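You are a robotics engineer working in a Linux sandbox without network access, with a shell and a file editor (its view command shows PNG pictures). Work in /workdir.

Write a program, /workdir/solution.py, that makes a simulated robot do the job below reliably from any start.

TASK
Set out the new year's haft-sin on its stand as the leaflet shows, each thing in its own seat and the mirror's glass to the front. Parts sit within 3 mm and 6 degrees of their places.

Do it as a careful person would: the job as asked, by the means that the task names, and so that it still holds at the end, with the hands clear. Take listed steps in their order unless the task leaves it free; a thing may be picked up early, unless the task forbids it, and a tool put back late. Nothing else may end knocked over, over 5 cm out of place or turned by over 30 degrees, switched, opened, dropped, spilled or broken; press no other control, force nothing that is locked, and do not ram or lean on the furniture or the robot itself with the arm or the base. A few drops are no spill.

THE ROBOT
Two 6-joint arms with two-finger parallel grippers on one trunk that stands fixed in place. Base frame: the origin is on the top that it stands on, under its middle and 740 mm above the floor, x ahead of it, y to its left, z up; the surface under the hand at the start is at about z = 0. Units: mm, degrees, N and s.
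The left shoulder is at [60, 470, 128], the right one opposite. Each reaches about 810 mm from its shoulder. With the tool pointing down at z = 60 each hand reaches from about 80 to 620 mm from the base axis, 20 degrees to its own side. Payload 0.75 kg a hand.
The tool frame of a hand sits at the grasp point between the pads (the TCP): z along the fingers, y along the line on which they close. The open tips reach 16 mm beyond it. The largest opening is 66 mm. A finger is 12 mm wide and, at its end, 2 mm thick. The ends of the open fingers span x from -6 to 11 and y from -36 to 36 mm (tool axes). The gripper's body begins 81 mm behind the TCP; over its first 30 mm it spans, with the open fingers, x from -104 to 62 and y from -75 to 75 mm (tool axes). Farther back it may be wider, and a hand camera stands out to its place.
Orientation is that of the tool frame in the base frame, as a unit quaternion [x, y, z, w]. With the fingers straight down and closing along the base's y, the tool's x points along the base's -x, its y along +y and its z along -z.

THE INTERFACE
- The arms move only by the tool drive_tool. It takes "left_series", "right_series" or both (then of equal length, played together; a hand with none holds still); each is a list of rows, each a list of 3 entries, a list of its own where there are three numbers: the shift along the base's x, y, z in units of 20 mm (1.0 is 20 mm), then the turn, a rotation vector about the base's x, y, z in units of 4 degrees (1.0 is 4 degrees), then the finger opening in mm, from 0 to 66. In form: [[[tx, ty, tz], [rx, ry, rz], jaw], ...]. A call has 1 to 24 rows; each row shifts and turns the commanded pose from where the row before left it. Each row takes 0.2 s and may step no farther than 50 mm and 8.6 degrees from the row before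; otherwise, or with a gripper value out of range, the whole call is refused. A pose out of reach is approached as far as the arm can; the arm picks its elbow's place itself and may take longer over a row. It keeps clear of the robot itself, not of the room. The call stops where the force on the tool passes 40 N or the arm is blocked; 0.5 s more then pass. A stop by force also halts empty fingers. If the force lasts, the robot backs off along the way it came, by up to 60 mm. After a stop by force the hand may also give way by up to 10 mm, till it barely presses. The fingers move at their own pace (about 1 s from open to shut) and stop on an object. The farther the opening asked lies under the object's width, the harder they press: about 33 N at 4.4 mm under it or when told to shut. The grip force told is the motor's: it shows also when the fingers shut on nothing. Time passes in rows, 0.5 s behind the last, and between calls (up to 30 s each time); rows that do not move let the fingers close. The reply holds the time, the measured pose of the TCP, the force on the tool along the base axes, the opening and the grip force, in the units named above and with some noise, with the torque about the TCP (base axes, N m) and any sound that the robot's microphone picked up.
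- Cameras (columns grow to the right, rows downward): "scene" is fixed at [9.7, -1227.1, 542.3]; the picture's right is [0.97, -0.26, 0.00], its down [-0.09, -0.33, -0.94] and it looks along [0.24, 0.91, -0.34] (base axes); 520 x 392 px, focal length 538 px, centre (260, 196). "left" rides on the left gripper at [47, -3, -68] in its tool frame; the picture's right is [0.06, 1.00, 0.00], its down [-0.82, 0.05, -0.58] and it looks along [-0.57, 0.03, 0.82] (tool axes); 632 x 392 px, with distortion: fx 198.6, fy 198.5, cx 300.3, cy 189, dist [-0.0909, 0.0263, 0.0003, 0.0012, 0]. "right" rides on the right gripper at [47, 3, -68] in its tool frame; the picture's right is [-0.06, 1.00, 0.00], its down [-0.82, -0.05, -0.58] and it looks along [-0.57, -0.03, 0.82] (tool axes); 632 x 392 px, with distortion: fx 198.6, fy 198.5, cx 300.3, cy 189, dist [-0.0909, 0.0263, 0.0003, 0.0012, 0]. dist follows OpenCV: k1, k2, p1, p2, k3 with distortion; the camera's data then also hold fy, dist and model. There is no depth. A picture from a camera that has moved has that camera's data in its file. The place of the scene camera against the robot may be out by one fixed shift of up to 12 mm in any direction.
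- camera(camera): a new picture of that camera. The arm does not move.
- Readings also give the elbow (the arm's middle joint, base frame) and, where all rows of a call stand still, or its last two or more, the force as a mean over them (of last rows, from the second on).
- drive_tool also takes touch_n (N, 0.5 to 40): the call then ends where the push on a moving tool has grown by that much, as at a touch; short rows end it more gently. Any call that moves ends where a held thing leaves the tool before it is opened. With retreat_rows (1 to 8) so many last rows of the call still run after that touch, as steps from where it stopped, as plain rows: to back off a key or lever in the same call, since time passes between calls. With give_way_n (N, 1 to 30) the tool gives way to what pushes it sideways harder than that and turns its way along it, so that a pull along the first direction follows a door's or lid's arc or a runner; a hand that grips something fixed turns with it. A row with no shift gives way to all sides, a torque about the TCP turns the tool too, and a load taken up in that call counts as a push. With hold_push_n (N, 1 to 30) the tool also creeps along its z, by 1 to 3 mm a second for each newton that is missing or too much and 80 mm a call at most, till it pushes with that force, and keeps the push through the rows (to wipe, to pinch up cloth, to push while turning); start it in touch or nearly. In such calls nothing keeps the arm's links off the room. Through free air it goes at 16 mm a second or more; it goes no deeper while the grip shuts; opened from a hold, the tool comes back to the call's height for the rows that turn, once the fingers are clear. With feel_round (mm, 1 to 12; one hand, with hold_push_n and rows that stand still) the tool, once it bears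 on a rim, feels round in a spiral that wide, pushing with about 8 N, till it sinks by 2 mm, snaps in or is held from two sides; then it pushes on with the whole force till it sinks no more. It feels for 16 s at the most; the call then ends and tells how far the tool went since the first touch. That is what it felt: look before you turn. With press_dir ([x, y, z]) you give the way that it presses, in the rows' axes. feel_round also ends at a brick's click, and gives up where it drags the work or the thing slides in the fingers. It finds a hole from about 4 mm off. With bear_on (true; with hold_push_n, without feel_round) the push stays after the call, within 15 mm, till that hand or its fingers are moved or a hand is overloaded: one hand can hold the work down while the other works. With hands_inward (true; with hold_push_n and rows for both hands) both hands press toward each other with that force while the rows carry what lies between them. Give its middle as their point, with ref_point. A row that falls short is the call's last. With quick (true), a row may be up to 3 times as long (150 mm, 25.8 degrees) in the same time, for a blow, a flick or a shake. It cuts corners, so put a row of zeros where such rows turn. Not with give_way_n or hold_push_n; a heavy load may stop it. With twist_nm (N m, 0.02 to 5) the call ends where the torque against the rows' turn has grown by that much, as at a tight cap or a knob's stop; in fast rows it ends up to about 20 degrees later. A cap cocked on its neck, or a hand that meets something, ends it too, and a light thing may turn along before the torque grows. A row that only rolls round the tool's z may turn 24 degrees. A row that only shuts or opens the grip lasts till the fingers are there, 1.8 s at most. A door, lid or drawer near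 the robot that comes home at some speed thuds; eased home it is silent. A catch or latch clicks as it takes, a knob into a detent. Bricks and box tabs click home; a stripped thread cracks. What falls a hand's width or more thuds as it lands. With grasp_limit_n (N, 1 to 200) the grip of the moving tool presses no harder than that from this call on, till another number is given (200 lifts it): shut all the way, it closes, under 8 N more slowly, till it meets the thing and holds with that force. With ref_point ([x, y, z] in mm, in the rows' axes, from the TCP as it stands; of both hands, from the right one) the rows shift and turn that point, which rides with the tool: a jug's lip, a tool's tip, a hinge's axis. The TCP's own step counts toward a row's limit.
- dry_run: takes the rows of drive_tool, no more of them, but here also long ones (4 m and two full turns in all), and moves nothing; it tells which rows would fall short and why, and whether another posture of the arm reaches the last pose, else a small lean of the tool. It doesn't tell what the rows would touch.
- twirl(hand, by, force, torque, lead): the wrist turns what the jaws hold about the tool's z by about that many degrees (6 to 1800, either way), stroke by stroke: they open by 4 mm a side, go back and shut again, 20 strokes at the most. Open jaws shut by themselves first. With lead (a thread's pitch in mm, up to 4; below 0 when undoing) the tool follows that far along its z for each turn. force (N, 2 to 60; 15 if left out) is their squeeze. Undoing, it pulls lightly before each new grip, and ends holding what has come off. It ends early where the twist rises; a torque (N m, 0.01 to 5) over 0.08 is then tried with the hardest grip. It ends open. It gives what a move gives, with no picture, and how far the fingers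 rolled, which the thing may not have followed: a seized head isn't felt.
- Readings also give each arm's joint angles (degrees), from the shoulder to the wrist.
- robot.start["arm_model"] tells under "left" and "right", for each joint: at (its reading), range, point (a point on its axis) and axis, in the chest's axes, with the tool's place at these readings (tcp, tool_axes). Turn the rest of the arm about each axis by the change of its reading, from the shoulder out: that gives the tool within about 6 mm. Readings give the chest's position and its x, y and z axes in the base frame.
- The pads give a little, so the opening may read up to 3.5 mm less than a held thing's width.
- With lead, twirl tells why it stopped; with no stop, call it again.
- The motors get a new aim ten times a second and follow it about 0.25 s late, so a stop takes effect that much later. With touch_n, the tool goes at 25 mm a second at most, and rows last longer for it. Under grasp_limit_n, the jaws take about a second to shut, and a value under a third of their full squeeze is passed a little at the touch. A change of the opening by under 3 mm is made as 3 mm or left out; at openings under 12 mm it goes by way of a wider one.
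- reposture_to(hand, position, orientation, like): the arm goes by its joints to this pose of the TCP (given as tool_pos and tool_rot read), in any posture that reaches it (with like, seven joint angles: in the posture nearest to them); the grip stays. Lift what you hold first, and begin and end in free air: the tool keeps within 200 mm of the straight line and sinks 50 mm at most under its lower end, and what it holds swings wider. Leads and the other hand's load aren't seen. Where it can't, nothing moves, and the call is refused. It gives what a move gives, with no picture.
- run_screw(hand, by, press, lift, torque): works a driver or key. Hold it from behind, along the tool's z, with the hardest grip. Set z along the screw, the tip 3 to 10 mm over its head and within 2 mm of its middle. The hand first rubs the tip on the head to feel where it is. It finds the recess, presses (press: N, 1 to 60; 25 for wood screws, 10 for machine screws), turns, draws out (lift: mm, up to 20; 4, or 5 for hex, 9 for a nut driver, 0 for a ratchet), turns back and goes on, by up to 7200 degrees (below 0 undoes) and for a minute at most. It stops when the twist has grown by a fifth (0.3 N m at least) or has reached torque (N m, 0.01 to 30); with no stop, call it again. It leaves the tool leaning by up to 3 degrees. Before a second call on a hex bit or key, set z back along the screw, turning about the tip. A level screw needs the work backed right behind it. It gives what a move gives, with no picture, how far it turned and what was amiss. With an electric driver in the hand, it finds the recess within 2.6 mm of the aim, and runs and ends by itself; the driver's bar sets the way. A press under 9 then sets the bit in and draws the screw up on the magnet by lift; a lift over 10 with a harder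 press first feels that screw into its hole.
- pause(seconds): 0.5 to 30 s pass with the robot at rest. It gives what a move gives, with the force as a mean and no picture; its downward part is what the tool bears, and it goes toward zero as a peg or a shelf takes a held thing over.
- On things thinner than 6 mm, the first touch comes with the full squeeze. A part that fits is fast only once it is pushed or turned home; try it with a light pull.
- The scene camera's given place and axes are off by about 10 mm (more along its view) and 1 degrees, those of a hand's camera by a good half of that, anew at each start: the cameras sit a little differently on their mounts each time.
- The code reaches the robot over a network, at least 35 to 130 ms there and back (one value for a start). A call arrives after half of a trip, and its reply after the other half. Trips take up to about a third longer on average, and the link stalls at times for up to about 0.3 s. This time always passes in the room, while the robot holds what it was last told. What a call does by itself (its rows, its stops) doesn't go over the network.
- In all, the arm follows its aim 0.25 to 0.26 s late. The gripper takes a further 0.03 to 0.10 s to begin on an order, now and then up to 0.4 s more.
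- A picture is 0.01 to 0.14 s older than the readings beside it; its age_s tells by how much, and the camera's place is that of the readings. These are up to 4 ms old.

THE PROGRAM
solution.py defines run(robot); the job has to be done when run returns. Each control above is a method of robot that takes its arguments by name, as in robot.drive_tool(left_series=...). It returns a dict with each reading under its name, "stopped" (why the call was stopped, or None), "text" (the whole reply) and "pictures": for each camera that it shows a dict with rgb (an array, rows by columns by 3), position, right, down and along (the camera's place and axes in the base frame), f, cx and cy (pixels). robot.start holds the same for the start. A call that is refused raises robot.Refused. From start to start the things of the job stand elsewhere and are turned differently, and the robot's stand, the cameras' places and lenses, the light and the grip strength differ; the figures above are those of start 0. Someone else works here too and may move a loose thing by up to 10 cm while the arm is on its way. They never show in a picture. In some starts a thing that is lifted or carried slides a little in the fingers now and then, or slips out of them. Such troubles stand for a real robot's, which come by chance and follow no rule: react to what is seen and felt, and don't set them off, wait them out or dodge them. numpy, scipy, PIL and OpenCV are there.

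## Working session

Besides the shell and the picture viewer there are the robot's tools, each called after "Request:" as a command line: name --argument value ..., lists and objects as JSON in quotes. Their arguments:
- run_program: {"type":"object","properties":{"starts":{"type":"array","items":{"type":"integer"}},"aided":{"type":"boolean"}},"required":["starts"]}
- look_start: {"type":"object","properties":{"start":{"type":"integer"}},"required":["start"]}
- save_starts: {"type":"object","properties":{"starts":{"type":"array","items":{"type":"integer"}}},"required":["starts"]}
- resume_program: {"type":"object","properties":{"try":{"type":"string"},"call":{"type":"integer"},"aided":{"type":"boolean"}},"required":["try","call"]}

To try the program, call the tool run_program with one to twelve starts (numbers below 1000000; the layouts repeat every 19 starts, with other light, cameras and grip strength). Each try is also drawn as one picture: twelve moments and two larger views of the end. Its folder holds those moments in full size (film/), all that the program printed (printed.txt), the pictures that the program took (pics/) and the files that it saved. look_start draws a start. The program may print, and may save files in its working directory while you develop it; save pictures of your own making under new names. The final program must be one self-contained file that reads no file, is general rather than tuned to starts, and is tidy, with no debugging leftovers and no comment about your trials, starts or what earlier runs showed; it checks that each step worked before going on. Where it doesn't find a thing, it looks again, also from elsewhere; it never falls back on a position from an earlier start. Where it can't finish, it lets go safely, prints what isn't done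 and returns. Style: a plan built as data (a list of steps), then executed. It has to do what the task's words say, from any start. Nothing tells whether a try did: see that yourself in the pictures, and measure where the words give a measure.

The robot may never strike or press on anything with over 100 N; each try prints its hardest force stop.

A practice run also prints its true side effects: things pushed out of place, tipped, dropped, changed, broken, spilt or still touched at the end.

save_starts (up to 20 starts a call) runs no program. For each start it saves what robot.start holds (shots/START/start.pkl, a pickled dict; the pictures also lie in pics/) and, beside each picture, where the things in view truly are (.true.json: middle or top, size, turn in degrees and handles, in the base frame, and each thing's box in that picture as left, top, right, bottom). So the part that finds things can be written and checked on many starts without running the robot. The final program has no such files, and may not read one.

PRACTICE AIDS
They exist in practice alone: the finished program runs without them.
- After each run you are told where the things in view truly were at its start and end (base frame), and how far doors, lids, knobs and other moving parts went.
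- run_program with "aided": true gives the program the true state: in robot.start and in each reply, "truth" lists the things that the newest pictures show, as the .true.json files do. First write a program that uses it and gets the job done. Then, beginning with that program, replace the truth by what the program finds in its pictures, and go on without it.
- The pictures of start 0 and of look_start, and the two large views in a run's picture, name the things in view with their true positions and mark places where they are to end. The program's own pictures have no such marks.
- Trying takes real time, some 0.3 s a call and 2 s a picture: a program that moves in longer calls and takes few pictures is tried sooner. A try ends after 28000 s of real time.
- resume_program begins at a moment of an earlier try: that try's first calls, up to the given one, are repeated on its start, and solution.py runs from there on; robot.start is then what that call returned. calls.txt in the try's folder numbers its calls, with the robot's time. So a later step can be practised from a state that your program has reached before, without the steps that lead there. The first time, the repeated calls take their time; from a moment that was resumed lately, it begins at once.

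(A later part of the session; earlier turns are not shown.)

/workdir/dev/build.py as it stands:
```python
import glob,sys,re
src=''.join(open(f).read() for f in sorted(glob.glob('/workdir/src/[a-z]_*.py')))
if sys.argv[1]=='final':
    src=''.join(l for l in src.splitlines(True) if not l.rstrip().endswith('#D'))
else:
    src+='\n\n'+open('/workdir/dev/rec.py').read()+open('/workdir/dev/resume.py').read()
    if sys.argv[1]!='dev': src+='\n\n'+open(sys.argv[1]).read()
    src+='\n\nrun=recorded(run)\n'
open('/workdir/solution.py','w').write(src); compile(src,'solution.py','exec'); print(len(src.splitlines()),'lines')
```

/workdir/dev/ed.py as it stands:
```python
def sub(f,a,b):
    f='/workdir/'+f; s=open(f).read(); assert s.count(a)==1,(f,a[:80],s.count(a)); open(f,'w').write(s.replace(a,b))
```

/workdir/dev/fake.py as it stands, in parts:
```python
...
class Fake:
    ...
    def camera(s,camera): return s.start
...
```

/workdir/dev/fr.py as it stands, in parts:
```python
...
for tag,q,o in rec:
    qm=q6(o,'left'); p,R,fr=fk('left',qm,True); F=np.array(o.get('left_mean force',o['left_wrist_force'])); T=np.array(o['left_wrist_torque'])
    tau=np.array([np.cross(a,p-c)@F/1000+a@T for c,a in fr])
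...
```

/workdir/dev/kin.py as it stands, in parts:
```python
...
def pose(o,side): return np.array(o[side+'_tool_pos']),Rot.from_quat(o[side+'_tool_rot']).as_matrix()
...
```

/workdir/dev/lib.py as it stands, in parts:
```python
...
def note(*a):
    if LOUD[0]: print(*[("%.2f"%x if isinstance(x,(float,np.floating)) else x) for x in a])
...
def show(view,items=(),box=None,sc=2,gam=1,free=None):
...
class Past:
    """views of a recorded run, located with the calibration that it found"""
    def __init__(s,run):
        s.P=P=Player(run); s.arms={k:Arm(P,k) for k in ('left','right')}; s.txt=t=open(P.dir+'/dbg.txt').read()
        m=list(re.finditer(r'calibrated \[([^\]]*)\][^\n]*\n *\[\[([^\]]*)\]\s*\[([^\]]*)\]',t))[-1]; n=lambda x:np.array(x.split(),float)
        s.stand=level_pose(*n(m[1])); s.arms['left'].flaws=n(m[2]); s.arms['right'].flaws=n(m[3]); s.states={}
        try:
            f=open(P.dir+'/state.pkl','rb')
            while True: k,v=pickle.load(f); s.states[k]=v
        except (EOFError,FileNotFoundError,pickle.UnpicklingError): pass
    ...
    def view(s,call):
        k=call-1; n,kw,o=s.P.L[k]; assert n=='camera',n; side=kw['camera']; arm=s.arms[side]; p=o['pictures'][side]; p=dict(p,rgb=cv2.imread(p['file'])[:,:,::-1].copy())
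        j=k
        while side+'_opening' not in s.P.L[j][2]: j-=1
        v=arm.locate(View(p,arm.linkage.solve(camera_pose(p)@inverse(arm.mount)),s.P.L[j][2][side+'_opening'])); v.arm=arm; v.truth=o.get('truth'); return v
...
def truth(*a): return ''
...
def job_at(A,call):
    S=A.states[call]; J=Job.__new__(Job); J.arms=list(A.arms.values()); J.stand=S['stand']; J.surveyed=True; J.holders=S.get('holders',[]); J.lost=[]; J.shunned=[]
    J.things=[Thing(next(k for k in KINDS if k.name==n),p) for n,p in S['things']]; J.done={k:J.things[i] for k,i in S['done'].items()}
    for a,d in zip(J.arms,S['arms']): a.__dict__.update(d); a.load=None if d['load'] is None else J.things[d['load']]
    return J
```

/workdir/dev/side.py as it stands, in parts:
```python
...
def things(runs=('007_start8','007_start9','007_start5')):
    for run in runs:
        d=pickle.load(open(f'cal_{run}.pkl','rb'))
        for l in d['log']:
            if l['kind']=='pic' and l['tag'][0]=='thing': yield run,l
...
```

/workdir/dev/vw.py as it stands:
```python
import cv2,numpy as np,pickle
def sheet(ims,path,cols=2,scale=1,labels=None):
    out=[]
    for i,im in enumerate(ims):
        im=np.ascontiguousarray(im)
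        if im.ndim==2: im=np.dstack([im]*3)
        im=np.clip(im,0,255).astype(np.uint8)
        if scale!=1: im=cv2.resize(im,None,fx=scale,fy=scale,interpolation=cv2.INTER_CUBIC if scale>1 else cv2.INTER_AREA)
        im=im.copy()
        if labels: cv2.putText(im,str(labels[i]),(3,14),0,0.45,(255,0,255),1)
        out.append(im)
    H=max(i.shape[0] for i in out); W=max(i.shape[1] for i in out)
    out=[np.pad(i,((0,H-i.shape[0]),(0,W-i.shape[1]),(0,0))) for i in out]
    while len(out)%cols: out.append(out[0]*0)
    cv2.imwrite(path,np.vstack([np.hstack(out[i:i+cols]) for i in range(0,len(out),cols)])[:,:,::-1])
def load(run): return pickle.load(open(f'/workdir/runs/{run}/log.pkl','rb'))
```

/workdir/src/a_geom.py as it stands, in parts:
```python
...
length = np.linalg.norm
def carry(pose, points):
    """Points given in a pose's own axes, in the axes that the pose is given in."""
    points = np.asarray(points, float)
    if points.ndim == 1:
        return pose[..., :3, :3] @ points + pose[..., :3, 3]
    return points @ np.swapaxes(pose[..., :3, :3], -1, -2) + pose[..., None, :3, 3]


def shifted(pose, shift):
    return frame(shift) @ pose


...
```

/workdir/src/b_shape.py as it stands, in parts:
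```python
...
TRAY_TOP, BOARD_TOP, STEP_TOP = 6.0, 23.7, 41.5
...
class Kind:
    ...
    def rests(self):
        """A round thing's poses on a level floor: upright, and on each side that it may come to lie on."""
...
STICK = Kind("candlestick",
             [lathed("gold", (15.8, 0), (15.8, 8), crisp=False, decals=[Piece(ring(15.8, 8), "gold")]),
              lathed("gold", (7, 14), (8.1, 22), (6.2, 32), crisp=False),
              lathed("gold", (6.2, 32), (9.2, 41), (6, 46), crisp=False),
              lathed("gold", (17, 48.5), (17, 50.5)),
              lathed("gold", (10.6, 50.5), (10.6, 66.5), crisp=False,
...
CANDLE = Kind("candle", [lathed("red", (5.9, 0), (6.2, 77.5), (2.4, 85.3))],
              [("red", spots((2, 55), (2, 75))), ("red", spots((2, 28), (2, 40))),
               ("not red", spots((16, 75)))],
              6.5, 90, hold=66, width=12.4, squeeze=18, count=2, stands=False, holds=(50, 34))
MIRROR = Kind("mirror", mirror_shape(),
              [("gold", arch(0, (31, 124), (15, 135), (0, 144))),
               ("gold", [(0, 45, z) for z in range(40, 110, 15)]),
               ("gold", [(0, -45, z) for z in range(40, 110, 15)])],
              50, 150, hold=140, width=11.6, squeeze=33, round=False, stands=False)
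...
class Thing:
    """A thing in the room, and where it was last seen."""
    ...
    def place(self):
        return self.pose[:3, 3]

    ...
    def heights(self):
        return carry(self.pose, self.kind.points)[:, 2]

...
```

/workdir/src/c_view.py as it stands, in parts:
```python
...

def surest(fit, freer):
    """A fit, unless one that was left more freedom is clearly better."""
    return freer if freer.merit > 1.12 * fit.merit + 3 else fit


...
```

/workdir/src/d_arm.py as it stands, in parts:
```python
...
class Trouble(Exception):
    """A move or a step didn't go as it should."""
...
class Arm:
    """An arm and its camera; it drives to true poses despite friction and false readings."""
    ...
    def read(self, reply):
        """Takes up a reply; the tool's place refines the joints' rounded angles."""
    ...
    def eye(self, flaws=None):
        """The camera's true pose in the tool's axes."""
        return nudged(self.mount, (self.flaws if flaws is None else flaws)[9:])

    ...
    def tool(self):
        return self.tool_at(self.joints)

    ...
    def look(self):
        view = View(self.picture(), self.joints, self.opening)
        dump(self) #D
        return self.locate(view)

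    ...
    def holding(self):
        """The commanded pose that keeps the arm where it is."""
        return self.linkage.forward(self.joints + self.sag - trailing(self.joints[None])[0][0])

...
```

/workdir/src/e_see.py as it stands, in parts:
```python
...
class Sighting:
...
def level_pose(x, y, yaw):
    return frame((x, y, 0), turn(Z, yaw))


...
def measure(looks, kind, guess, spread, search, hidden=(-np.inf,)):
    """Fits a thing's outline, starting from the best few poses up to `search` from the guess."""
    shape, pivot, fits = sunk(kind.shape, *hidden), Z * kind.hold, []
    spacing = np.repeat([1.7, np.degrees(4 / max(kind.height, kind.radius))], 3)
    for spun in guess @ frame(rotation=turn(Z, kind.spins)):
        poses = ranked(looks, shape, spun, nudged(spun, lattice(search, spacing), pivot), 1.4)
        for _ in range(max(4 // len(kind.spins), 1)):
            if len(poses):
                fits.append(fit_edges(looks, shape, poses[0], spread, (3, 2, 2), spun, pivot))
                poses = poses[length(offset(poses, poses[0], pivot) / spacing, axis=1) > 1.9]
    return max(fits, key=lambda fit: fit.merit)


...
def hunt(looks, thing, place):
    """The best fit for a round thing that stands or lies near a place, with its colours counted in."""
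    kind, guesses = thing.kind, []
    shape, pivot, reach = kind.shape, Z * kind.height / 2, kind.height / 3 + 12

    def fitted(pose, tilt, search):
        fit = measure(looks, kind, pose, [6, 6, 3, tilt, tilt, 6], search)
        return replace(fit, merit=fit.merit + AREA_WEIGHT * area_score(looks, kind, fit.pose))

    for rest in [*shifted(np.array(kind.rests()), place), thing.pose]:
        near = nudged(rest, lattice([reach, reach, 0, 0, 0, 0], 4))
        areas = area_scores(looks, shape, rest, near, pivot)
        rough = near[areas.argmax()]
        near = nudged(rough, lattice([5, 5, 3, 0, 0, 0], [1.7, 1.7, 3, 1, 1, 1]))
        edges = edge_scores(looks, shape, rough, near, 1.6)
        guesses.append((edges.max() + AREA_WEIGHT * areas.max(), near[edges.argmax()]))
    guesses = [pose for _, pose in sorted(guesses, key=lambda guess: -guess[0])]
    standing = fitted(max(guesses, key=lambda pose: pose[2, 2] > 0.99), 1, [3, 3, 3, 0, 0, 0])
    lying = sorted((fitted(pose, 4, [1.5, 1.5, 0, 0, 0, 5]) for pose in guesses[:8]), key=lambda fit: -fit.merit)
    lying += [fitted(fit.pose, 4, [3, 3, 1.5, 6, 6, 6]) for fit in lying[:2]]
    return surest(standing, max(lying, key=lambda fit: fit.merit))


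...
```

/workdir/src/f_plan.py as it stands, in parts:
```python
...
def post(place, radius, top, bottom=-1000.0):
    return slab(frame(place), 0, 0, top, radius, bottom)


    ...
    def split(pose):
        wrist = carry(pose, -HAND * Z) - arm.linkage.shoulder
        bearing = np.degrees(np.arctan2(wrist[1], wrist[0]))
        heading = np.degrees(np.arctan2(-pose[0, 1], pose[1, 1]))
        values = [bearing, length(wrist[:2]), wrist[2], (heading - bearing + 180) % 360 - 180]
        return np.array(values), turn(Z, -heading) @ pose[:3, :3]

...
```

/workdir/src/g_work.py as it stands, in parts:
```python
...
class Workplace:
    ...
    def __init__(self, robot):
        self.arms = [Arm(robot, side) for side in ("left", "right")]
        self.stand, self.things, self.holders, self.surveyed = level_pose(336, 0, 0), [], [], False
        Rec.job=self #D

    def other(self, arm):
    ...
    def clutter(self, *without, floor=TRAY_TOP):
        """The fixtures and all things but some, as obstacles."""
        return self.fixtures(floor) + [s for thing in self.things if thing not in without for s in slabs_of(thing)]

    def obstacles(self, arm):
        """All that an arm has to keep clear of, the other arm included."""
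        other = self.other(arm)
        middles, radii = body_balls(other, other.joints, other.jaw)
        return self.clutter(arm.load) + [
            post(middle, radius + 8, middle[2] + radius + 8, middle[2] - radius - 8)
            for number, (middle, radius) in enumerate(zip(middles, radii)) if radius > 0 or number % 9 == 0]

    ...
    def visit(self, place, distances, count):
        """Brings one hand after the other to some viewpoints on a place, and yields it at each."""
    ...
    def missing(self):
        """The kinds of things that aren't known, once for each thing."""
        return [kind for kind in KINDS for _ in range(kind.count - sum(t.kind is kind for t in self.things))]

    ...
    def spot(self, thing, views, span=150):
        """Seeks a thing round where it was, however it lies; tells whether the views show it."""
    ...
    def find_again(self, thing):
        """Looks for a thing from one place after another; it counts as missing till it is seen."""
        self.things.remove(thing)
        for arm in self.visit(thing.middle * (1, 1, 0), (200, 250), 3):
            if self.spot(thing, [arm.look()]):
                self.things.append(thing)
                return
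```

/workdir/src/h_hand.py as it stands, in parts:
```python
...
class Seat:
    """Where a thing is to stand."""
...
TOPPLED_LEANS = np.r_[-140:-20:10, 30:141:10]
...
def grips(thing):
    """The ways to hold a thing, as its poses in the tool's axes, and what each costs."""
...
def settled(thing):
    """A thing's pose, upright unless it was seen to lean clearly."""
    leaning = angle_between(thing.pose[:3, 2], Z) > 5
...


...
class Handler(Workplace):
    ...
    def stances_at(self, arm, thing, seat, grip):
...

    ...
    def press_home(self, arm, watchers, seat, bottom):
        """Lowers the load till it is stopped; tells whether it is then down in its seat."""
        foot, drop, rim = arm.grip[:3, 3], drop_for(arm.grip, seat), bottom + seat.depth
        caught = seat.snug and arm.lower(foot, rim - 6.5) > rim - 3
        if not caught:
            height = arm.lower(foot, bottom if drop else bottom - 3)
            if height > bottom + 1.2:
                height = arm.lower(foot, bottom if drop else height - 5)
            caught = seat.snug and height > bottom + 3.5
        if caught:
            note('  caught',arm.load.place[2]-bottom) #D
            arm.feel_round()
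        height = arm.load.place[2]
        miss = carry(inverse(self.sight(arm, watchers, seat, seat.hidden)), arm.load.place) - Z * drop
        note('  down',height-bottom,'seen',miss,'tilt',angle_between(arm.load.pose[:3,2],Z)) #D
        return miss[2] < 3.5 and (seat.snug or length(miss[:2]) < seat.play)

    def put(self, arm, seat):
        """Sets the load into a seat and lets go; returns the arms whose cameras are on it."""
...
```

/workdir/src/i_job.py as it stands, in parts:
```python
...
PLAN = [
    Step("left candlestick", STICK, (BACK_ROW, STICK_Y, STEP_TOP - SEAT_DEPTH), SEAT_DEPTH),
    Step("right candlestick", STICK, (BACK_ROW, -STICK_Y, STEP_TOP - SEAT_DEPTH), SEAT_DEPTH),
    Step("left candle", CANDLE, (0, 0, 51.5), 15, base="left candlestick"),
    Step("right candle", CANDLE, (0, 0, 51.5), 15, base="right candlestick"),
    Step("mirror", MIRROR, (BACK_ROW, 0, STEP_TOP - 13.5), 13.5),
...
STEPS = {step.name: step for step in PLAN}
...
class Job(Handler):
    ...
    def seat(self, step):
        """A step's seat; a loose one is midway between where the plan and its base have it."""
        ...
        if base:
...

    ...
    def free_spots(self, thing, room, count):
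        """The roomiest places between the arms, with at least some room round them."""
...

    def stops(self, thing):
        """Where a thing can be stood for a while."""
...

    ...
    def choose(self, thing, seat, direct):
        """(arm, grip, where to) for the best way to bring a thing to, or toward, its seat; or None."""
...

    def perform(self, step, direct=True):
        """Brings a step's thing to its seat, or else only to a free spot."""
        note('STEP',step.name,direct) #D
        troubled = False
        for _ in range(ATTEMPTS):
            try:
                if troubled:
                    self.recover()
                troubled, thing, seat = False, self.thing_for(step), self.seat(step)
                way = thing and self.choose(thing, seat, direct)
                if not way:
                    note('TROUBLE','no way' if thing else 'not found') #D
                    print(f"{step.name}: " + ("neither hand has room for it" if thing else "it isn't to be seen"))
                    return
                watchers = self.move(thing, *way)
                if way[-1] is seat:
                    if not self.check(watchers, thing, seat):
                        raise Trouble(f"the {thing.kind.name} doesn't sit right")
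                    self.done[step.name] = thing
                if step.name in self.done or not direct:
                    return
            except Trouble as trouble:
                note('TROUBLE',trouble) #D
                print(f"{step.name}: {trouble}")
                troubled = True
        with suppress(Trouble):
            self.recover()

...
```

```bash
cd /workdir; cat > /tmp/c17.py <<'E'
import sys; sys.path.insert(0,'/workdir/dev')
from lib import *
A=Past('030_start17'); J=job_at(A,257); th=[t for t in J.things if t.kind is CANDLE and t not in J.done.values()][0]
for a in J.arms: a.correction=np.eye(4)
v=A.view(257); J.spot(th,[v],100); print(th.pose,th.middle)
grip,price=grips(th); seat=J.seat(STEPS['right candle'])
for arm in J.arms:
    take=J.stances_at(arm,th,Seat(settled(th)),grip)[1]; put=J.stances_at(arm,th,seat,grip)[1]
    print(arm.side); print(take.reshape(-1,3).T.round()); print(put.reshape(-1,3).T.round())
print(TOPPLED_LEANS,J.free_spots(th,45,5),J.stops(th))
print([(t.kind.name,t.place.round()) for t in J.things if length(t.place-th.place)<150])
sheet([show(v,[(CANDLE.shape,th.pose)],sc=1.5)],'/workdir/v/a.png',1)
E
python /tmp/c17.py
```

```text
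  hunt candle 39 1.00 29 24.12 [ 377.42 -199.74   13.74] [-0.83 -0.56  0.04] 
[[  -0.03    0.56   -0.83  414.74]
 [  -0.02   -0.83   -0.56 -174.67]
 [  -1.      0.      0.04   11.82]
 [   0.      0.      0.      1.  ]] [ 377.42 -199.74   13.74]
left
[[inf inf inf inf inf inf inf inf inf inf inf inf inf inf inf inf inf inf inf inf inf inf inf inf]
 [inf inf inf inf inf inf inf inf inf inf inf inf inf inf inf inf inf inf inf inf inf inf inf inf]
 [inf inf inf inf inf inf inf inf inf inf inf inf inf inf inf inf inf inf inf inf inf inf inf inf]]
[[inf inf inf inf inf  7.  5.  4.  3.  3.  5. inf inf  4.  2.  3.  4.  6.  8. inf inf inf inf inf]
 [inf inf inf inf inf inf  5.  4.  3.  3.  5. inf inf  3.  2.  3.  4.  6.  8. inf inf inf inf inf]
 [inf inf inf inf inf inf  8.  4.  3.  3.  4. inf inf  3.  2.  3.  5.  6.  8. inf inf inf inf inf]]
right
[[inf inf inf inf inf inf inf inf inf inf inf inf inf inf inf inf inf inf inf inf inf inf inf inf]
 [inf inf inf inf inf inf inf inf inf inf inf inf inf inf inf inf inf inf inf inf inf inf inf inf]
 [inf inf inf inf inf inf inf inf inf inf inf inf inf inf inf inf inf inf inf inf inf inf inf inf]]
[[inf inf inf inf inf  4.  3.  3.  2.  2.  1.  1.  0.  1.  2.  3.  3.  4.  5.  5. inf inf inf inf]
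 [inf inf inf inf inf inf  3.  3.  2.  2.  1.  1.  0.  1.  2.  3.  3.  4.  5.  5.  7. inf inf inf]
 [inf inf inf inf inf inf  6.  3.  2.  2.  1.  1.  0.  1.  2.  3.  3.  4.  5.  5. inf inf inf inf]]
[-140 -130 -120 -110 -100  -90  -80  -70  -60  -50  -40  -30   30   40   50   60   70   80   90  100  110  120  130  140] [[136.   2.   0.]
 [136.  24.   0.]
 [136.  46.   0.]
 [136. -20.   0.]
 [136.  68.   0.]] []
[('mirror', array([ 501., -274.,    8.])), ('pudding bowl', array([ 394., -301.,    7.])), ('oleaster bowl', array([ 388., -221.,    7.])), ('candlestick', array([ 409., -110.,   33.])), ('candle', array([ 415., -175.,   12.]))]
```

```bash
cd /workdir; python - <<'E'
import re,glob,numpy as np
D={};Ld={}
for d in glob.glob('runs/02[48]_*'):
    cur=''
    ls=open(d+'/dbg.txt').read().splitlines()
    for i,l in enumerate(ls):
        m=re.search(r'choose (.*?) (left|right) \S+ direct (\w+)',l)
        if m: cur=m[1]+('' if m[3]=='True' else ' relay')
        m=re.search(r' down (\S+) seen \[([^\]]*)\]',l)
        if m: v=np.array(m[2].split(),float); D.setdefault(cur,[]).append((np.hypot(*v[:2]),v[2]))
        m=re.search(r' load (\S+) (\d+) ',l)
        if m and not any(' down ' in x for x in ls[i+1:i+3]): Ld.setdefault(cur.replace(' relay',''),[]).append(float(m[1]))
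for k,v in D.items():
    v=np.array(v); print(k.ljust(20),len(v),'xy',np.sort(v[:,0])[-3:].round(1),'z',np.sort(v[:,1])[[0,-1]],'load',np.sort(Ld.get(k,[0]))[:4])
E
```

```text
apple relay          1 xy [2.6] z [0.7 0.7] load [0]
candlestick          16 xy [1.5 1.9 3. ] z [0.5  1.67] load [0.75 0.77 0.79 0.8 ]
candle               16 xy [1.5 2.  2.1] z [-1.4   0.85] load [0.86 0.89 0.89 0.89]
mirror               9 xy [1.2 1.3 4.9] z [-0.04 11.08] load [0.74 0.75 0.81 0.81]
oleaster bowl        8 xy [0.7 1.  1.4] z [-0.    0.75] load [0.86 0.89 0.93 0.95]
sprout bowl          8 xy [0.8 1.  1.4] z [-0.37  0.52] load [0.71 0.72 0.73 0.74]
pudding bowl         8 xy [0.9 1.1 1.9] z [0.38 1.13] load [0.81 0.81 0.82 0.83]
blue egg relay       7 xy [2.4 2.6 3. ] z [0.84 3.13] load [0]
blue egg             8 xy [0.8 1.1 1.3] z [-0.04  1.57] load [0.38 0.66 0.67 0.73]
red egg              8 xy [0.5 0.6 0.8] z [-0.37  1.77] load [0.65 0.77 0.79 0.8 ]
purple bowl          8 xy [1.1 1.1 1.7] z [0.2  0.99] load [0.9  0.92 0.94 0.94]
coin bowl            8 xy [0.9 1.2 1.3] z [0.35 0.74] load [0.9  0.91 0.91 0.92]
yellow bowl          8 xy [0.8 0.8 1.3] z [0.12 0.61] load [0.87 0.87 0.88 0.9 ]
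sumac bowl           8 xy [1.  1.2 1.7] z [0.43 1.6 ] load [0.66 0.67 0.68 0.68]
garlic               9 xy [1.4 1.4 2.3] z [-0.45  1.39] load [0.64 0.66 0.69 0.73]
apple                9 xy [0.8 1.6 1.6] z [-1.36  1.3 ] load [0.68 0.72 0.78 0.78]
pudding bowl relay   3 xy [0.4 0.4 0.6] z [-0.03  1.24] load [0]
candlestick relay    4 xy [0.6 0.8 2.1] z [0.28 2.58] load [0]
garlic relay         1 xy [5.4] z [-1.46 -1.46] load [0]
```

```bash
cd /workdir; python - <<'E'
import sys; sys.path.insert(0,'dev')
from ed import sub
# heights in the hunt
sub('src/e_see.py','''    for rest in [*shifted(np.array(kind.rests()), place), thing.pose]:''','''    def at_best_height(fit, tilt):
        rays = [view.pose[:3, 3] - carry(fit.pose, pivot) for view, _ in looks]
        poses = [shifted(fit.pose, ray / ray[2] * rise) for ray in rays for rise in range(-16, 41, 8) if rise]
        fits = [fitted(pose, tilt, [3, 3, 3, 0, 0, 0]) for pose in poses if Thing(kind, pose).heights.min() > -4]
        return surest(fit, best_of(fits + [fit]))

    for rest in [*shifted(np.array(kind.rests()), place), thing.pose]:''')
sub('src/e_see.py','''    return surest(standing, max(lying, key=lambda fit: fit.merit))''','''    return surest(at_best_height(standing, 1), at_best_height(best_of(lying), 4))''')
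sub('src/e_see.py','''    return max(fits, key=lambda fit: fit.merit)''','''    return best_of(fits)''')
sub('src/c_view.py','''def surest(fit, freer):''','''def best_of(fits):
    return max(fits, key=lambda fit: fit.merit)


def surest(fit, freer):''')
# lost things stay obstacles
sub('src/g_work.py','''        self.stand, self.things, self.holders, self.surveyed = level_pose(336, 0, 0), [], [], False
''','''        self.stand, self.things, self.holders, self.surveyed = level_pose(336, 0, 0), [], [], False
        self.vanished = []  # things that are somewhere round where they were last known
''')
sub('src/g_work.py','''        return self.clutter(arm.load) + [''','''        unseen = [post(t.middle, 130, STEP_TOP + t.kind.height) for t in self.vanished if t.kind in self.missing()]
        return self.clutter(arm.load) + unseen + [''')
sub('src/g_work.py','''        self.things.remove(thing)
        for arm in self.visit(thing.middle * (1, 1, 0), (200, 250), 3):
            if self.spot(thing, [arm.look()]):
                self.things.append(thing)
                return
''','''        self.things.remove(thing)
        self.vanished.append(thing)
        views, place = [], thing.middle * (1, 1, 0) + Z * thing.kind.height / 2
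        for arm in self.visit(place, (200, 250), 3):
            views.append(arm.look())
            if len(views) > 1 and self.spot(thing, views):
                self.vanished.remove(thing)
                self.things.append(thing)
                return
''')
sub('src/h_hand.py','''        return miss[2] < 3.5 and (seat.snug or length(miss[:2]) < seat.play)''','''        return miss[2] < 3.5 and length(miss[:2]) < (5 if seat.snug else seat.play)''')
sub('dev/lib.py','J.lost=[];','J.lost=[]; J.vanished=[];')
sub('dev/resume.py','J.lost=[];','J.lost=[]; J.vanished=[];')
E
(timeout 560 python dev/t_hunt.py . 030_start17 030_start16 027_start2 > /tmp/h0 2>&1 & timeout 560 python dev/t_hunt.py . 027_start3 027_start7 027_start11 > /tmp/h1 2>&1; wait); grep -v " good " /tmp/h0 /tmp/h1 | cut -c1-150; grep start17 /tmp/h0 | cut -c1-150
```

```text
/tmp/h0:start16 422 candlestick none 3.4s err 16 tilt 0/90 head 0 | 26 0.42 34 12.69 d124 | 6 0.67 12 -1.69 d119 | 7 0.77 10 -0.16 d111
/tmp/h0:start16 502 candlestick WRONG 4.6s err 72 tilt 0/104 head -46 | 88 0.49 64 74.69 d77 | 94 0.55 76 77.35 d72 | 88 0.49 64 74.69 d77
/tmp/h0:start16 505 candlestick WRONG 5.0s err 21 tilt 90/104 head 89 | 177 0.47 73 249.38 d82 | 54 0.52 33 58.96 d21 | 127 0.60 78 121.00 d78
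/tmp/h0:start16 510 candlestick none 7.1s err 39 tilt 0/90 head 0 | 344 0.22 78 617.65 d40 | 312 0.22 72 548.87 d36 | 303 0.25 88 540.37 d30
/tmp/h0:start16 513 candlestick none 4.0s err 46 tilt 0/90 head 0 | 109 0.22 19 187.96 d56 | 82 0.26 16 138.33 d72 | 71 0.18 22 103.41 d77
/tmp/h0:start16 516 candlestick none 6.2s err 19 tilt 0/90 head 0 | 79 0.39 63 88.24 d16 | 71 0.40 55 67.62 d40 | 77 0.39 67 79.11 d10
/tmp/h0:start16 537 candlestick none 4.9s err 19 tilt 0/89 head 0 | 245 0.74 140 249.60 d2 | 249 0.79 150 250.51 d2
/tmp/h0:start16 563 candlestick none 5.5s err 30 tilt 0/89 head 0 | 265 0.66 144 280.48 d3 | 266 0.65 143 281.70 d3
/tmp/h0:start2 83 candle none 1.1s err 53 tilt 0/0 head 0 | 24 0.74 20 17.28 d3
/tmp/h0:start2 237 candle WRONG 2.6s err 60 tilt 109/90 head -17 | 53 0.95 41 29.34 d60 | 32 0.52 34 12.91 d13
/tmp/h0:Counter({'good': 29, 'none': 7, 'WRONG': 3})
/tmp/h1:start3 399 oleaster bowl none 0.0s err 19 tilt 0/55 head 0
/tmp/h1:start3 401 oleaster bowl none 1.7s err 39 tilt 0/55 head 0 | 66 0.46 56 66.05 d22
/tmp/h1:start3 409 oleaster bowl WRONG 3.1s err 18 tilt 52/55 head 49 | 43 0.61 35 38.28 d10 | 65 0.39 88 55.87 d128 | 45 0.72 44 31.95 d18
/tmp/h1:start7 349 pudding bowl WRONG 2.1s err 15 tilt 55/55 head 29 | 58 0.74 37 58.03 d7 | 58 0.69 34 62.43 d15
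/tmp/h1:start7 655 sumac bowl none 0.0s err 51 tilt 0/55 head 0
/tmp/h1:start7 660 sumac bowl none 0.9s err 26 tilt 0/55 head 0 | 15 0.36 25 0.00 d155
/tmp/h1:start11 382 pudding bowl WRONG 1.8s err 23 tilt 0/0 head 103 | 39 0.62 58 11.57 d23 | 27 0.60 39 6.97 d22
/tmp/h1:start11 388 pudding bowl WRONG 1.7s err 19 tilt 0/0 head -73 | 33 0.64 47 7.25 d16 | 34 0.72 52 9.79 d19
/tmp/h1:start11 390 pudding bowl none 3.9s err 17 tilt 0/0 head 0 | 67 0.58 104 -3.99 d11 | 229 0.29 118 369.81 d77 | 55 0.63 99 -3.22 d16
/tmp/h1:start11 392 pudding bowl WRONG 0.8s err 15 tilt 0/0 head -52 | 37 0.73 53 11.65 d15
/tmp/h1:Counter({'good': 64, 'none': 5, 'WRONG': 5})
start17 171 candle good 1.9s err 10 tilt 0/0 head -90 | 49 0.78 39 24.50 d9 | 50 0.80 39 25.70 d10
start17 223 candle good 1.9s err 4 tilt 0/0 head 80 | 66 0.94 47 44.88 d4 | 66 0.94 47 44.88 d4
start17 225 candle good 2.8s err 4 tilt 0/0 head -123 | 73 0.98 50 48.74 d10 | 73 0.98 51 48.54 d4 | 72 1.00 52 47.34 d1
start17 227 candle good 2.6s err 3 tilt 0/0 head -175 | 112 0.89 66 115.12 d4 | 112 0.88 65 114.72 d3
start17 229 candle good 3.0s err 5 tilt 0/0 head 92 | 70 0.94 49 50.91 d5 | 69 0.94 49 50.11 d4 | 69 0.94 49 50.11 d4
start17 231 candle good 2.6s err 3 tilt 1/0 head 53 | 91 0.87 62 87.55 d3 | 91 0.87 62 87.55 d3
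start17 233 candle good 2.6s err 3 tilt 0/0 head 30 | 125 0.84 69 134.39 d3 | 125 0.84 69 134.39 d3
start17 257 candle good 0.9s err 4 tilt 89/90 head -146 | 39 0.97 28 24.52 d4
```

```bash
cd /workdir; python - <<'E'
import sys; sys.path.insert(0,'dev')
from ed import sub
sub('src/i_job.py','''                way = thing and self.choose(thing, seat, direct)
                if not way:
''','''                way = thing and self.choose(thing, seat, direct)
                if thing and not way and direct and self.make_room(thing):
                    continue
                if not way:
''')
sub('src/i_job.py','''    def perform(self, step, direct=True):''','''    def make_room(self, thing):
        """Takes a loose neighbour of a thing away to a free spot; tells whether one has gone."""
        for other in sorted(self.things, key=lambda t: length(t.middle - thing.middle)):
            place = other.middle
            if other is not thing and other not in self.done.values() and length(place - thing.middle) < 130:
                self.perform(next(step for step in PLAN[::-1] if step.kind is other.kind), direct=False)
                if length(other.middle - place) > 30:
                    return True
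        return False

    def perform(self, step, direct=True):''')
E
cat > dev/x_slip.py <<'E'
# lets things fall out of the hand at a random row after the grip
_call=Arm.call; SL=dict(rows=None,done=set())
def call(self,control,**kw):
    key=self.side+'_series'; th=self.load
    if 'rng' not in SL: SL['rng']=np.random.default_rng(int(abs(self.robot.start['left_tool_pos'][0])*10))
    rng=SL['rng']
    if th and key in kw and th not in SL['done'] and th.kind is not MIRROR:
        if SL['rows'] is None:
            if rng.random()>.45: SL['done'].add(th); return _call(self,control,**kw)
            SL['rows']=int(rng.integers(10,36))
        rows=kw[key]
        if len(rows)>=SL['rows']:
            k=SL['rows']; SL['rows']=None; SL['done'].add(th); z=[0,0,0]
            rows=rows[:k]; w=min(th.kind.width+9,66)
            self.robot.drive_tool(**{key:rows[:-2]+[[a,b,w] for a,b,_ in rows[-2:]]})
            self.robot.drive_tool(**{key:[[z,z,w]]*2})
            r=self.robot.drive_tool(**{key:[[z,z,0]]*3}); self.read(r); self.robot.camera(camera='scene')
            note('TROUBLE','FORCED',th.kind.name,k,self.tool[:3,3],self.opening,truth(th.kind,th.pose))
            self.command=self.holding(); self.adrift=True
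            raise Trouble('forced slip')
        SL['rows']-=len(rows)
    _call(self,control,**kw)
Arm.call=call
E
python dev/build.py dev/x_slip.py; rm -rf runs/02[4-69]*/pics; df -h /workdir | tail -1
```

```text
2096 lines
/dev/vda        252G  3.6G   78G   5% /
```

Request:
run_program --starts '[35,36,37,24]' --aided true

```text
start 35: the program ran to its end; ended at 1877 s after 957 calls; force stops 0; side effects: none; picture: runs/031_start35/film.png
truly, at the start (base frame, mm): white sumac bowl middle [279.0, -308.0, 27.0], turned 174.0 degrees; small yellow bowl middle [343.0, 253.0, 23.0], turned -23.0 degrees; blue coin bowl middle [361.0, 366.0, 25.0], turned 83.0 degrees; small purple bowl middle [155.0, -58.0, 17.0], turned 46.0 degrees; pink pudding bowl middle [367.0, -414.0, 17.0], turned -54.0 degrees; teal sprout bowl middle [148.0, 89.0, 31.0], turned -163.0 degrees; green oleaster bowl middle [77.0, -178.0, 21.0], turned 100.0 degrees; small red apple middle [80.0, 208.0, 20.0], turned 62.0 degrees; garlic bulb middle [327.0, -214.0, 26.0], turned -113.0 degrees; red wooden egg middle [504.0, 233.0, 30.0], turned 136.0 degrees; blue wooden egg middle [256.0, 242.0, 30.0], turned 97.0 degrees; arched mirror middle [505.0, -275.0, 81.0], turned -90.0 degrees; brass candlestick middle [524.0, 130.0, 40.0], turned 52.0 degrees; red candle middle [510.0, -65.0, 49.0], turned -90.0 degrees; brass candlestick middle [529.0, 68.0, 40.0], turned -49.0 degrees; red candle middle [510.0, -135.0, 49.0], turned -90.0 degrees
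truly, at the end (base frame, mm): white sumac bowl middle [263.0, 125.0, 36.0], turned -107.0 degrees; small yellow bowl middle [261.0, 49.0, 32.0], turned -34.0 degrees; blue coin bowl middle [263.0, -28.0, 34.0], turned 90.0 degrees; small purple bowl middle [262.0, -105.0, 32.0], turned -14.0 degrees; pink pudding bowl middle [333.0, 87.0, 32.0], turned 44.0 degrees; teal sprout bowl middle [332.0, 9.0, 46.0], turned -125.0 degrees; green oleaster bowl middle [332.0, -65.0, 36.0], turned -64.0 degrees; small red apple middle [260.0, 49.0, 46.0], turned 74.0 degrees; garlic bulb middle [262.0, -105.0, 47.0], turned -94.0 degrees; red wooden egg middle [336.0, 152.0, 53.0], turned 106.0 degrees; blue wooden egg middle [336.0, -132.0, 53.0], turned 67.0 degrees; arched mirror middle [412.0, 11.0, 102.0], turned -90.0 degrees; brass candlestick middle [555.0, 107.0, 23.0], turned -50.0 degrees; red candle middle [412.0, 132.0, 127.0], turned -111.0 degrees; brass candlestick middle [412.0, 132.0, 67.0], turned -49.0 degrees; red candle middle [510.0, -135.0, 49.0], turned -90.0 degrees
left candlestick: the candlestick wasn't gripped
left candlestick: the candlestick isn't where it was
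right candlestick: neither hand has room for it
oleaster bowl: forced slip
oleaster bowl: the right arm has no clear way
oleaster bowl: the oleaster bowl isn't where it was
sprout bowl: forced slip
blue egg: forced slip
red egg: forced slip
purple bowl: forced slip
coin bowl: forced slip
yellow bowl: forced slip
apple: forced slip
apple: it isn't to be seen
right candlestick: neither hand has room for it
apple: it isn't to be seen
Not done: right candlestick, right candle, apple

start 36: the program ran to its end; ended at 1530 s after 770 calls; force stops 0; side effects: none; picture: runs/031_start36/film.png
truly, at the start (base frame, mm): white sumac bowl middle [115.0, -130.0, 21.0], turned 64.0 degrees; small yellow bowl middle [122.0, 318.0, 17.0], turned -11.0 degrees; blue coin bowl middle [345.0, 269.0, 25.0], turned 113.0 degrees; small purple bowl middle [265.0, -310.0, 23.0], turned -90.0 degrees; pink pudding bowl middle [397.0, -303.0, 23.0], turned -175.0 degrees; teal sprout bowl middle [265.0, 235.0, 37.0], turned -90.0 degrees; green oleaster bowl middle [390.0, -223.0, 27.0], turned 158.0 degrees; small red apple middle [330.0, 465.0, 20.0], turned -58.0 degrees; garlic bulb middle [231.0, -441.0, 20.0], turned -161.0 degrees; red wooden egg middle [470.0, 325.0, 33.0], turned -90.0 degrees; blue wooden egg middle [500.0, 108.0, 30.0], turned -87.0 degrees; arched mirror middle [505.0, -275.0, 81.0], turned -90.0 degrees; brass candlestick middle [531.0, 328.0, 40.0], turned -76.0 degrees; red candle middle [510.0, -65.0, 49.0], turned -90.0 degrees; brass candlestick middle [532.0, 17.0, 40.0], turned -141.0 degrees; red candle middle [510.0, -135.0, 49.0], turned -90.0 degrees
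truly, at the end (base frame, mm): white sumac bowl middle [263.0, 124.0, 36.0], turned 111.0 degrees; small yellow bowl middle [261.0, 49.0, 32.0], turned 1.0 degrees; blue coin bowl middle [262.0, -27.0, 34.0], turned 123.0 degrees; small purple bowl middle [262.0, -104.0, 32.0], turned -110.0 degrees; pink pudding bowl middle [333.0, 87.0, 32.0], turned -100.0 degrees; teal sprout bowl middle [333.0, 9.0, 46.0], turned 92.0 degrees; green oleaster bowl middle [332.0, -66.0, 36.0], turned 174.0 degrees; small red apple middle [262.0, 48.0, 46.0], turned -115.0 degrees; garlic bulb middle [262.0, -104.0, 47.0], turned -113.0 degrees; red wooden egg middle [336.0, 152.0, 53.0], turned 83.0 degrees; blue wooden egg middle [336.0, -132.0, 53.0], turned -149.0 degrees; arched mirror middle [412.0, 11.0, 102.0], turned -91.0 degrees; brass candlestick middle [412.0, -112.0, 67.0], turned -150.0 degrees; red candle middle [411.0, 133.0, 127.0], turned -37.0 degrees; brass candlestick middle [411.0, 133.0, 67.0], turned -132.0 degrees; red candle middle [412.0, -112.0, 127.0], turned -79.0 degrees
left candle: forced slip
oleaster bowl: forced slip
oleaster bowl: the oleaster bowl can't be made out in the right hand
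oleaster bowl: the oleaster bowl lies otherwise than it seemed
sprout bowl: forced slip
sprout bowl: the left hand has no room for the sprout bowl
red egg: forced slip
The haft-sin is set out.

start 37: the program ran to its end; ended at 2283 s after 1117 calls; force stops 0; side effects: none; picture: runs/031_start37/film.png
truly, at the start (base frame, mm): white sumac bowl middle [56.0, -176.0, 21.0], turned 61.0 degrees; small yellow bowl middle [168.0, 223.0, 17.0], turned 77.0 degrees; blue coin bowl middle [368.0, 239.0, 25.0], turned 104.0 degrees; small purple bowl middle [429.0, -327.0, 23.0], turned 146.0 degrees; pink pudding bowl middle [330.0, -212.0, 23.0], turned 156.0 degrees; teal sprout bowl middle [430.0, 444.0, 31.0], turned -39.0 degrees; green oleaster bowl middle [158.0, -217.0, 21.0], turned -86.0 degrees; small red apple middle [251.0, 260.0, 26.0], turned -117.0 degrees; garlic bulb middle [435.0, -212.0, 26.0], turned -90.0 degrees; red wooden egg middle [470.0, 325.0, 33.0], turned -90.0 degrees; blue wooden egg middle [490.0, 100.0, 30.0], turned -90.0 degrees; arched mirror middle [505.0, -275.0, 81.0], turned -90.0 degrees; brass candlestick middle [526.0, 179.0, 40.0], turned -41.0 degrees; red candle middle [510.0, -65.0, 49.0], turned -90.0 degrees; brass candlestick middle [483.0, 19.0, 40.0], turned 151.0 degrees; red candle middle [510.0, -135.0, 49.0], turned -90.0 degrees
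truly, at the end (base frame, mm): 
right candlestick: forced slip
left candle: forced slip
coin bowl: forced slip
left candle: neither hand has room for it
oleaster bowl: forced slip
pudding bowl: forced slip
pudding bowl: the pudding bowl lies otherwise than it seemed
red egg: forced slip
purple bowl: the purple bowl lies otherwise than it seemed
purple bowl: forced slip
yellow bowl: forced slip
sumac bowl: forced slip
sumac bowl: it isn't to be seen
garlic: forced slip
garlic: the garlic isn't where it was
garlic: forced slip
garlic: neither hand has room for it
left candle: neither hand has room for it
sumac bowl: it isn't to be seen
garlic: neither hand has room for it
Not done: left candle, sumac bowl, garlic

start 24: the program ran to its end; ended at 1501 s after 816 calls; force stops 0; side effects: none; picture: runs/031_start24/film.png
truly, at the start (base frame, mm): white sumac bowl middle [109.0, 28.0, 21.0], turned -105.0 degrees; small yellow bowl middle [290.0, 427.0, 23.0], turned -11.0 degrees; blue coin bowl middle [248.0, 330.0, 25.0], turned 116.0 degrees; small purple bowl middle [136.0, -160.0, 17.0], turned -132.0 degrees; pink pudding bowl middle [383.0, -199.0, 23.0], turned 70.0 degrees; teal sprout bowl middle [372.0, 568.0, 31.0], turned -53.0 degrees; green oleaster bowl middle [370.0, -358.0, 21.0], turned 96.0 degrees; garlic bulb middle [256.0, -156.0, 26.0], turned -79.0 degrees; red wooden egg middle [367.0, 424.0, 30.0], turned 27.0 degrees; blue wooden egg middle [339.0, 326.0, 30.0], turned -147.0 degrees; arched mirror middle [505.0, -175.0, 81.0], turned -90.0 degrees; brass candlestick middle [533.0, 390.0, 40.0], turned 138.0 degrees; red candle middle [510.0, 35.0, 49.0], turned -90.0 degrees; brass candlestick middle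 [485.0, 135.0, 40.0], turned -54.0 degrees; red candle middle [510.0, -35.0, 49.0], turned -90.0 degrees; haft-sin stand middle [336.0, 110.0, 24.0], turned -90.0 degrees
truly, at the end (base frame, mm): white sumac bowl middle [262.0, 224.0, 36.0], turned -18.0 degrees; small yellow bowl middle [261.0, 149.0, 32.0], turned -97.0 degrees; blue coin bowl middle [262.0, 72.0, 34.0], turned 17.0 degrees; small purple bowl middle [262.0, -4.0, 32.0], turned 175.0 degrees; pink pudding bowl middle [331.0, 186.0, 32.0], turned 142.0 degrees; teal sprout bowl middle [332.0, 111.0, 46.0], turned 155.0 degrees; green oleaster bowl middle [332.0, 35.0, 36.0], turned 145.0 degrees; small red apple middle [262.0, 147.0, 46.0], turned 132.0 degrees; garlic bulb middle [263.0, -3.0, 47.0], turned -62.0 degrees; red wooden egg middle [336.0, 252.0, 53.0], turned 113.0 degrees; blue wooden egg middle [336.0, -32.0, 53.0], turned -131.0 degrees; arched mirror middle [412.0, 110.0, 102.0], turned -90.0 degrees; brass candlestick middle [413.0, -13.0, 67.0], turned 111.0 degrees; red candle middle [412.0, 232.0, 127.0], turned -114.0 degrees; brass candlestick middle [412.0, 232.0, 67.0], turned -41.0 degrees; red candle middle [413.0, -13.0, 127.0], turned -101.0 degrees
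left candlestick: forced slip
left candle: forced slip
mirror: the mirror isn't where it was
mirror: the mirror isn't where it was
oleaster bowl: forced slip
oleaster bowl: the oleaster bowl lies otherwise than it seemed
red egg: forced slip
yellow bowl: forced slip
yellow bowl: left arm: the yellow bowl has slipped out
coin bowl: forced slip
yellow bowl: left arm: the yellow bowl has slipped out
garlic: right arm: the garlic has slipped out
The haft-sin is set out.
```

```bash
cd /workdir; f=runs/031_start35/dbg.txt; a=$(grep -n "STEP left candlestick" $f | head -1 | cut -d: -f1); grep " found candlestick" $f | head -2; sed -n "$a,+26p" $f | cut -c1-200; grep -n -A3 "STEP right candlestick" $f | head -8 | cut -c1-160
```

```text
78/124   found candlestick [528.64 127.96   5.81] 0.57
78/124   found candlestick [533.62  65.54   6.62] 0.55
78/124 STEP left candlestick True
78/124 choose candlestick left 1.56 direct True lean 20.00 [415.41 130.28  33.  ] [0. 0. 1.]
78/124   route right 39.47 [ 55.47 160.96] [232.   3. 220.] [232.   3. 220.] [ 280. -450.  260.] [ 280. -450.  260.]
80/154   stance [0.32] [36.15 35.07 69.5  -0.78 56.61  5.76]
80/154   route left 15.66 [167.39  31.66] [284. 451. 262.] [284. 451. 262.] [529. 128. 117.] [529. 128. 117.]
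82/159   watch candlestick 0.82 150 0.54 [-0.9   0.07  0.37 -0.11 -0.22  0.11] [527.97 127.9    6.18] T 524,130,6 t0
82/159   neighbour candlestick [533.62  65.54   6.62] T 529,68,6 t0
82/159   hunt candlestick 124 0.87 77 109.95 [532.68  65.4   40.57] [-0. -0.  1.] T 529,68,6 t0
82/159   hunt candlestick 124 0.87 77 109.95 [532.68  65.4   40.57] [-0. -0.  1.] T 529,68,6 t0
82/159   hunt candlestick 124 0.87 77 109.95 [532.68  65.4   40.57] [-0. -0.  1.] T 529,68,6 t0
82/159   stance [0.3] [36.22 34.89 69.75 -0.85 56.54  5.98]
83/165   glide [-0.22  0.8  -0.85  0.23  0.01 -0.06]
84/165   watch candlestick 0.80 163 0.44 [ 0.26  0.02  0.28 -0.01  0.09 -0.3 ] [528.13 127.91   6.45] T 524,130,6 t0
85/167   glide [ 0.96 -0.03  1.51 -0.07 -0.19  0.1 ]
86/169   shut 0.00 19.40
86/169 TROUBLE the candlestick wasn't gripped
88/172 choose candlestick left 4.05 direct True lean 20.00 [415.41 130.28  33.  ] [0. 0. 1.]
88/172   stance [2.07] [  40.37   36.21   67.88  -13.37   61.33 -135.48]
88/172   route left 11.17 [19.97 27.74] [527. 128. 110.] [527. 128. 132.] [520. 129. 132.] [520. 129. 115.]
91/181   watch candlestick 0.19 22 0.00 [11.   -9.86  0.04  0.   -0.1  -0.15] [539.24 118.05   6.49] T 555,107,1 t88
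91/181   hunt candlestick 151 0.71 101 128.55 [558.79 105.85  23.06] [0.66 0.75 0.05] T 528,66,6 t0
91/181   hunt candlestick 150 0.70 100 127.46 [558.74 105.81  23.04] [0.67 0.74 0.04] T 528,66,6 t0
91/181 TROUBLE the candlestick isn't where it was
91/181   route left 4.57 [-8.11 65.64] [520. 128. 115.] [520. 128. 137.] [464. 179. 191.] [464. 179. 191.]
94/193   route left 33.16 [67.38 49.16] [464. 179. 193.] [464. 179. 193.] [428.  87. 175.] [428.  87. 175.]
96/197   hunt candlestick 133 0.73 92 105.08 [559.13 105.45  23.59] [0.68 0.74 0.02] T 528,66,6 t0
96/197   hunt candlestick 131 0.74 92 105.05 [559.05 105.44  23.72] [0.68 0.74 0.01] T 528,66,6 t0
303:205/438 STEP right candlestick True
304-205/438   route left 4.22 [ 20.22 186.19] [413. 131. 146.] [413. 131. 146.] [350. 445. 255.] [350. 445. 255.]
305-207/444   route left 109.57 [187.01 125.57] [349. 446. 258.] [349. 446. 258.] [220. 375. 255.] [220. 375. 255.]
306-209/447   route left 108.38 [124.38 178.96] [219. 376. 254.] [219. 376. 254.] [190. 245. 255.] [190. 245. 255.]
--
1048:881/1748 STEP right candlestick True
1049-881/1748 TROUBLE no way
1050-881/1748 STEP apple True
```

```bash
cd /workdir; cat > /tmp/c35.py <<'E'
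import sys; sys.path.insert(0,'/workdir/dev')
from lib import *
A=Past('031_start35'); ims=[]
for c in (82,84,91):
    J=job_at(A,c); v=A.view(c); th=[t for t in J.things if t.kind is STICK][0]
    ims.append(show(v,[(STICK.shape,th.pose)],box=(150,60,520,400),sc=1.3))
sheet(ims,'/workdir/v/a.png',3)
for c in range(82,90):
    n,kw,o=A.P.L[c-1]; tr=o.get('truth'); tr=tr.get('things') if isinstance(tr,dict) else tr
    print(c,n,o.get('t'),o.get('left_tool_pos'),o.get('left_opening'),o.get('left_wrist_force'),o.get('stopped'),[(t['centre'],t['tilt']) for t in tr or [] if 'stick' in t['name']],[l for l in o['text'].split('\n') if 'hear' in l or 'sound' in l])
print(A.txt[A.txt.rindex('calibrated'):][:500])
E
python /tmp/c35.py
```

```text
82 camera None None None None None [([524.0, 130.0, 40.0], 0), ([529.0, 68.0, 40.0], 0)] []
83 drive_tool 164.9 [525.8, 131.4, 97.7] 43.6 [0.7, 0.1, 2.7] None [([524.0, 130.0, 40.0], 0), ([529.0, 68.0, 40.0], 0)] []
84 camera None None None None None [([524.0, 130.0, 40.0], 0), ([529.0, 68.0, 40.0], 0)] []
85 drive_tool 166.9 [524.9, 132.2, 74.1] 43.6 [0.9, -1.4, 2.7] None [([524.0, 130.0, 40.0], 0), ([529.0, 68.0, 40.0], 0)] []
86 drive_tool 168.7 [524.7, 132.5, 72.8] 0.0 [-1.3, 1.9, 2.7] None [([555.0, 107.0, 23.0], 88), ([528.0, 66.0, 40.0], 0)] []
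87 drive_tool 170.1 [524.7, 132.8, 72.3] 12.1 [-2.5, 1.4, 1.5] None [([555.0, 107.0, 23.0], 88), ([528.0, 66.0, 40.0], 0)] []
88 drive_tool 172.4 [525.1, 132.0, 107.2] 12.1 [0.6, -1.0, -3.5] None [([555.0, 107.0, 23.0], 88), ([528.0, 66.0, 40.0], 0)] []
89 drive_tool 177.9 [487.3, 163.9, 122.2] 42.9 [-7.6, 6.5, -2.5] None [([555.0, 107.0, 23.0], 88), ([528.0, 66.0, 40.0], 0)] []
calibrated [338.93   8.42  -0.18] [0.18 0.55 1.61] 
 [[ 0.19  0.05 -0.11  0.01 -1.1  -3.59 -0.07  0.01  0.96  1.14  3.71 -5.3  -0.3  -0.04 -0.3 ]
 [ 0.09  0.23  0.06 -0.78 -0.66  0.18  0.07 -0.01  1.22  8.62  2.   -6.36 -0.24 -0.13  0.1 ]]
78/124 sightings [(13, 6), (13, 6)]
78/124     cand candlestick [528.64 127.96   5.81] 0.75 0.73 0.76 189
78/124     cand candlestick [533.62  65.54   6.62] 0.70 0.72 0.76 256
78/124     cand candlestick [347.75 252.68   2.85] 0.39 0.34 0.41 114
78/124     can
```

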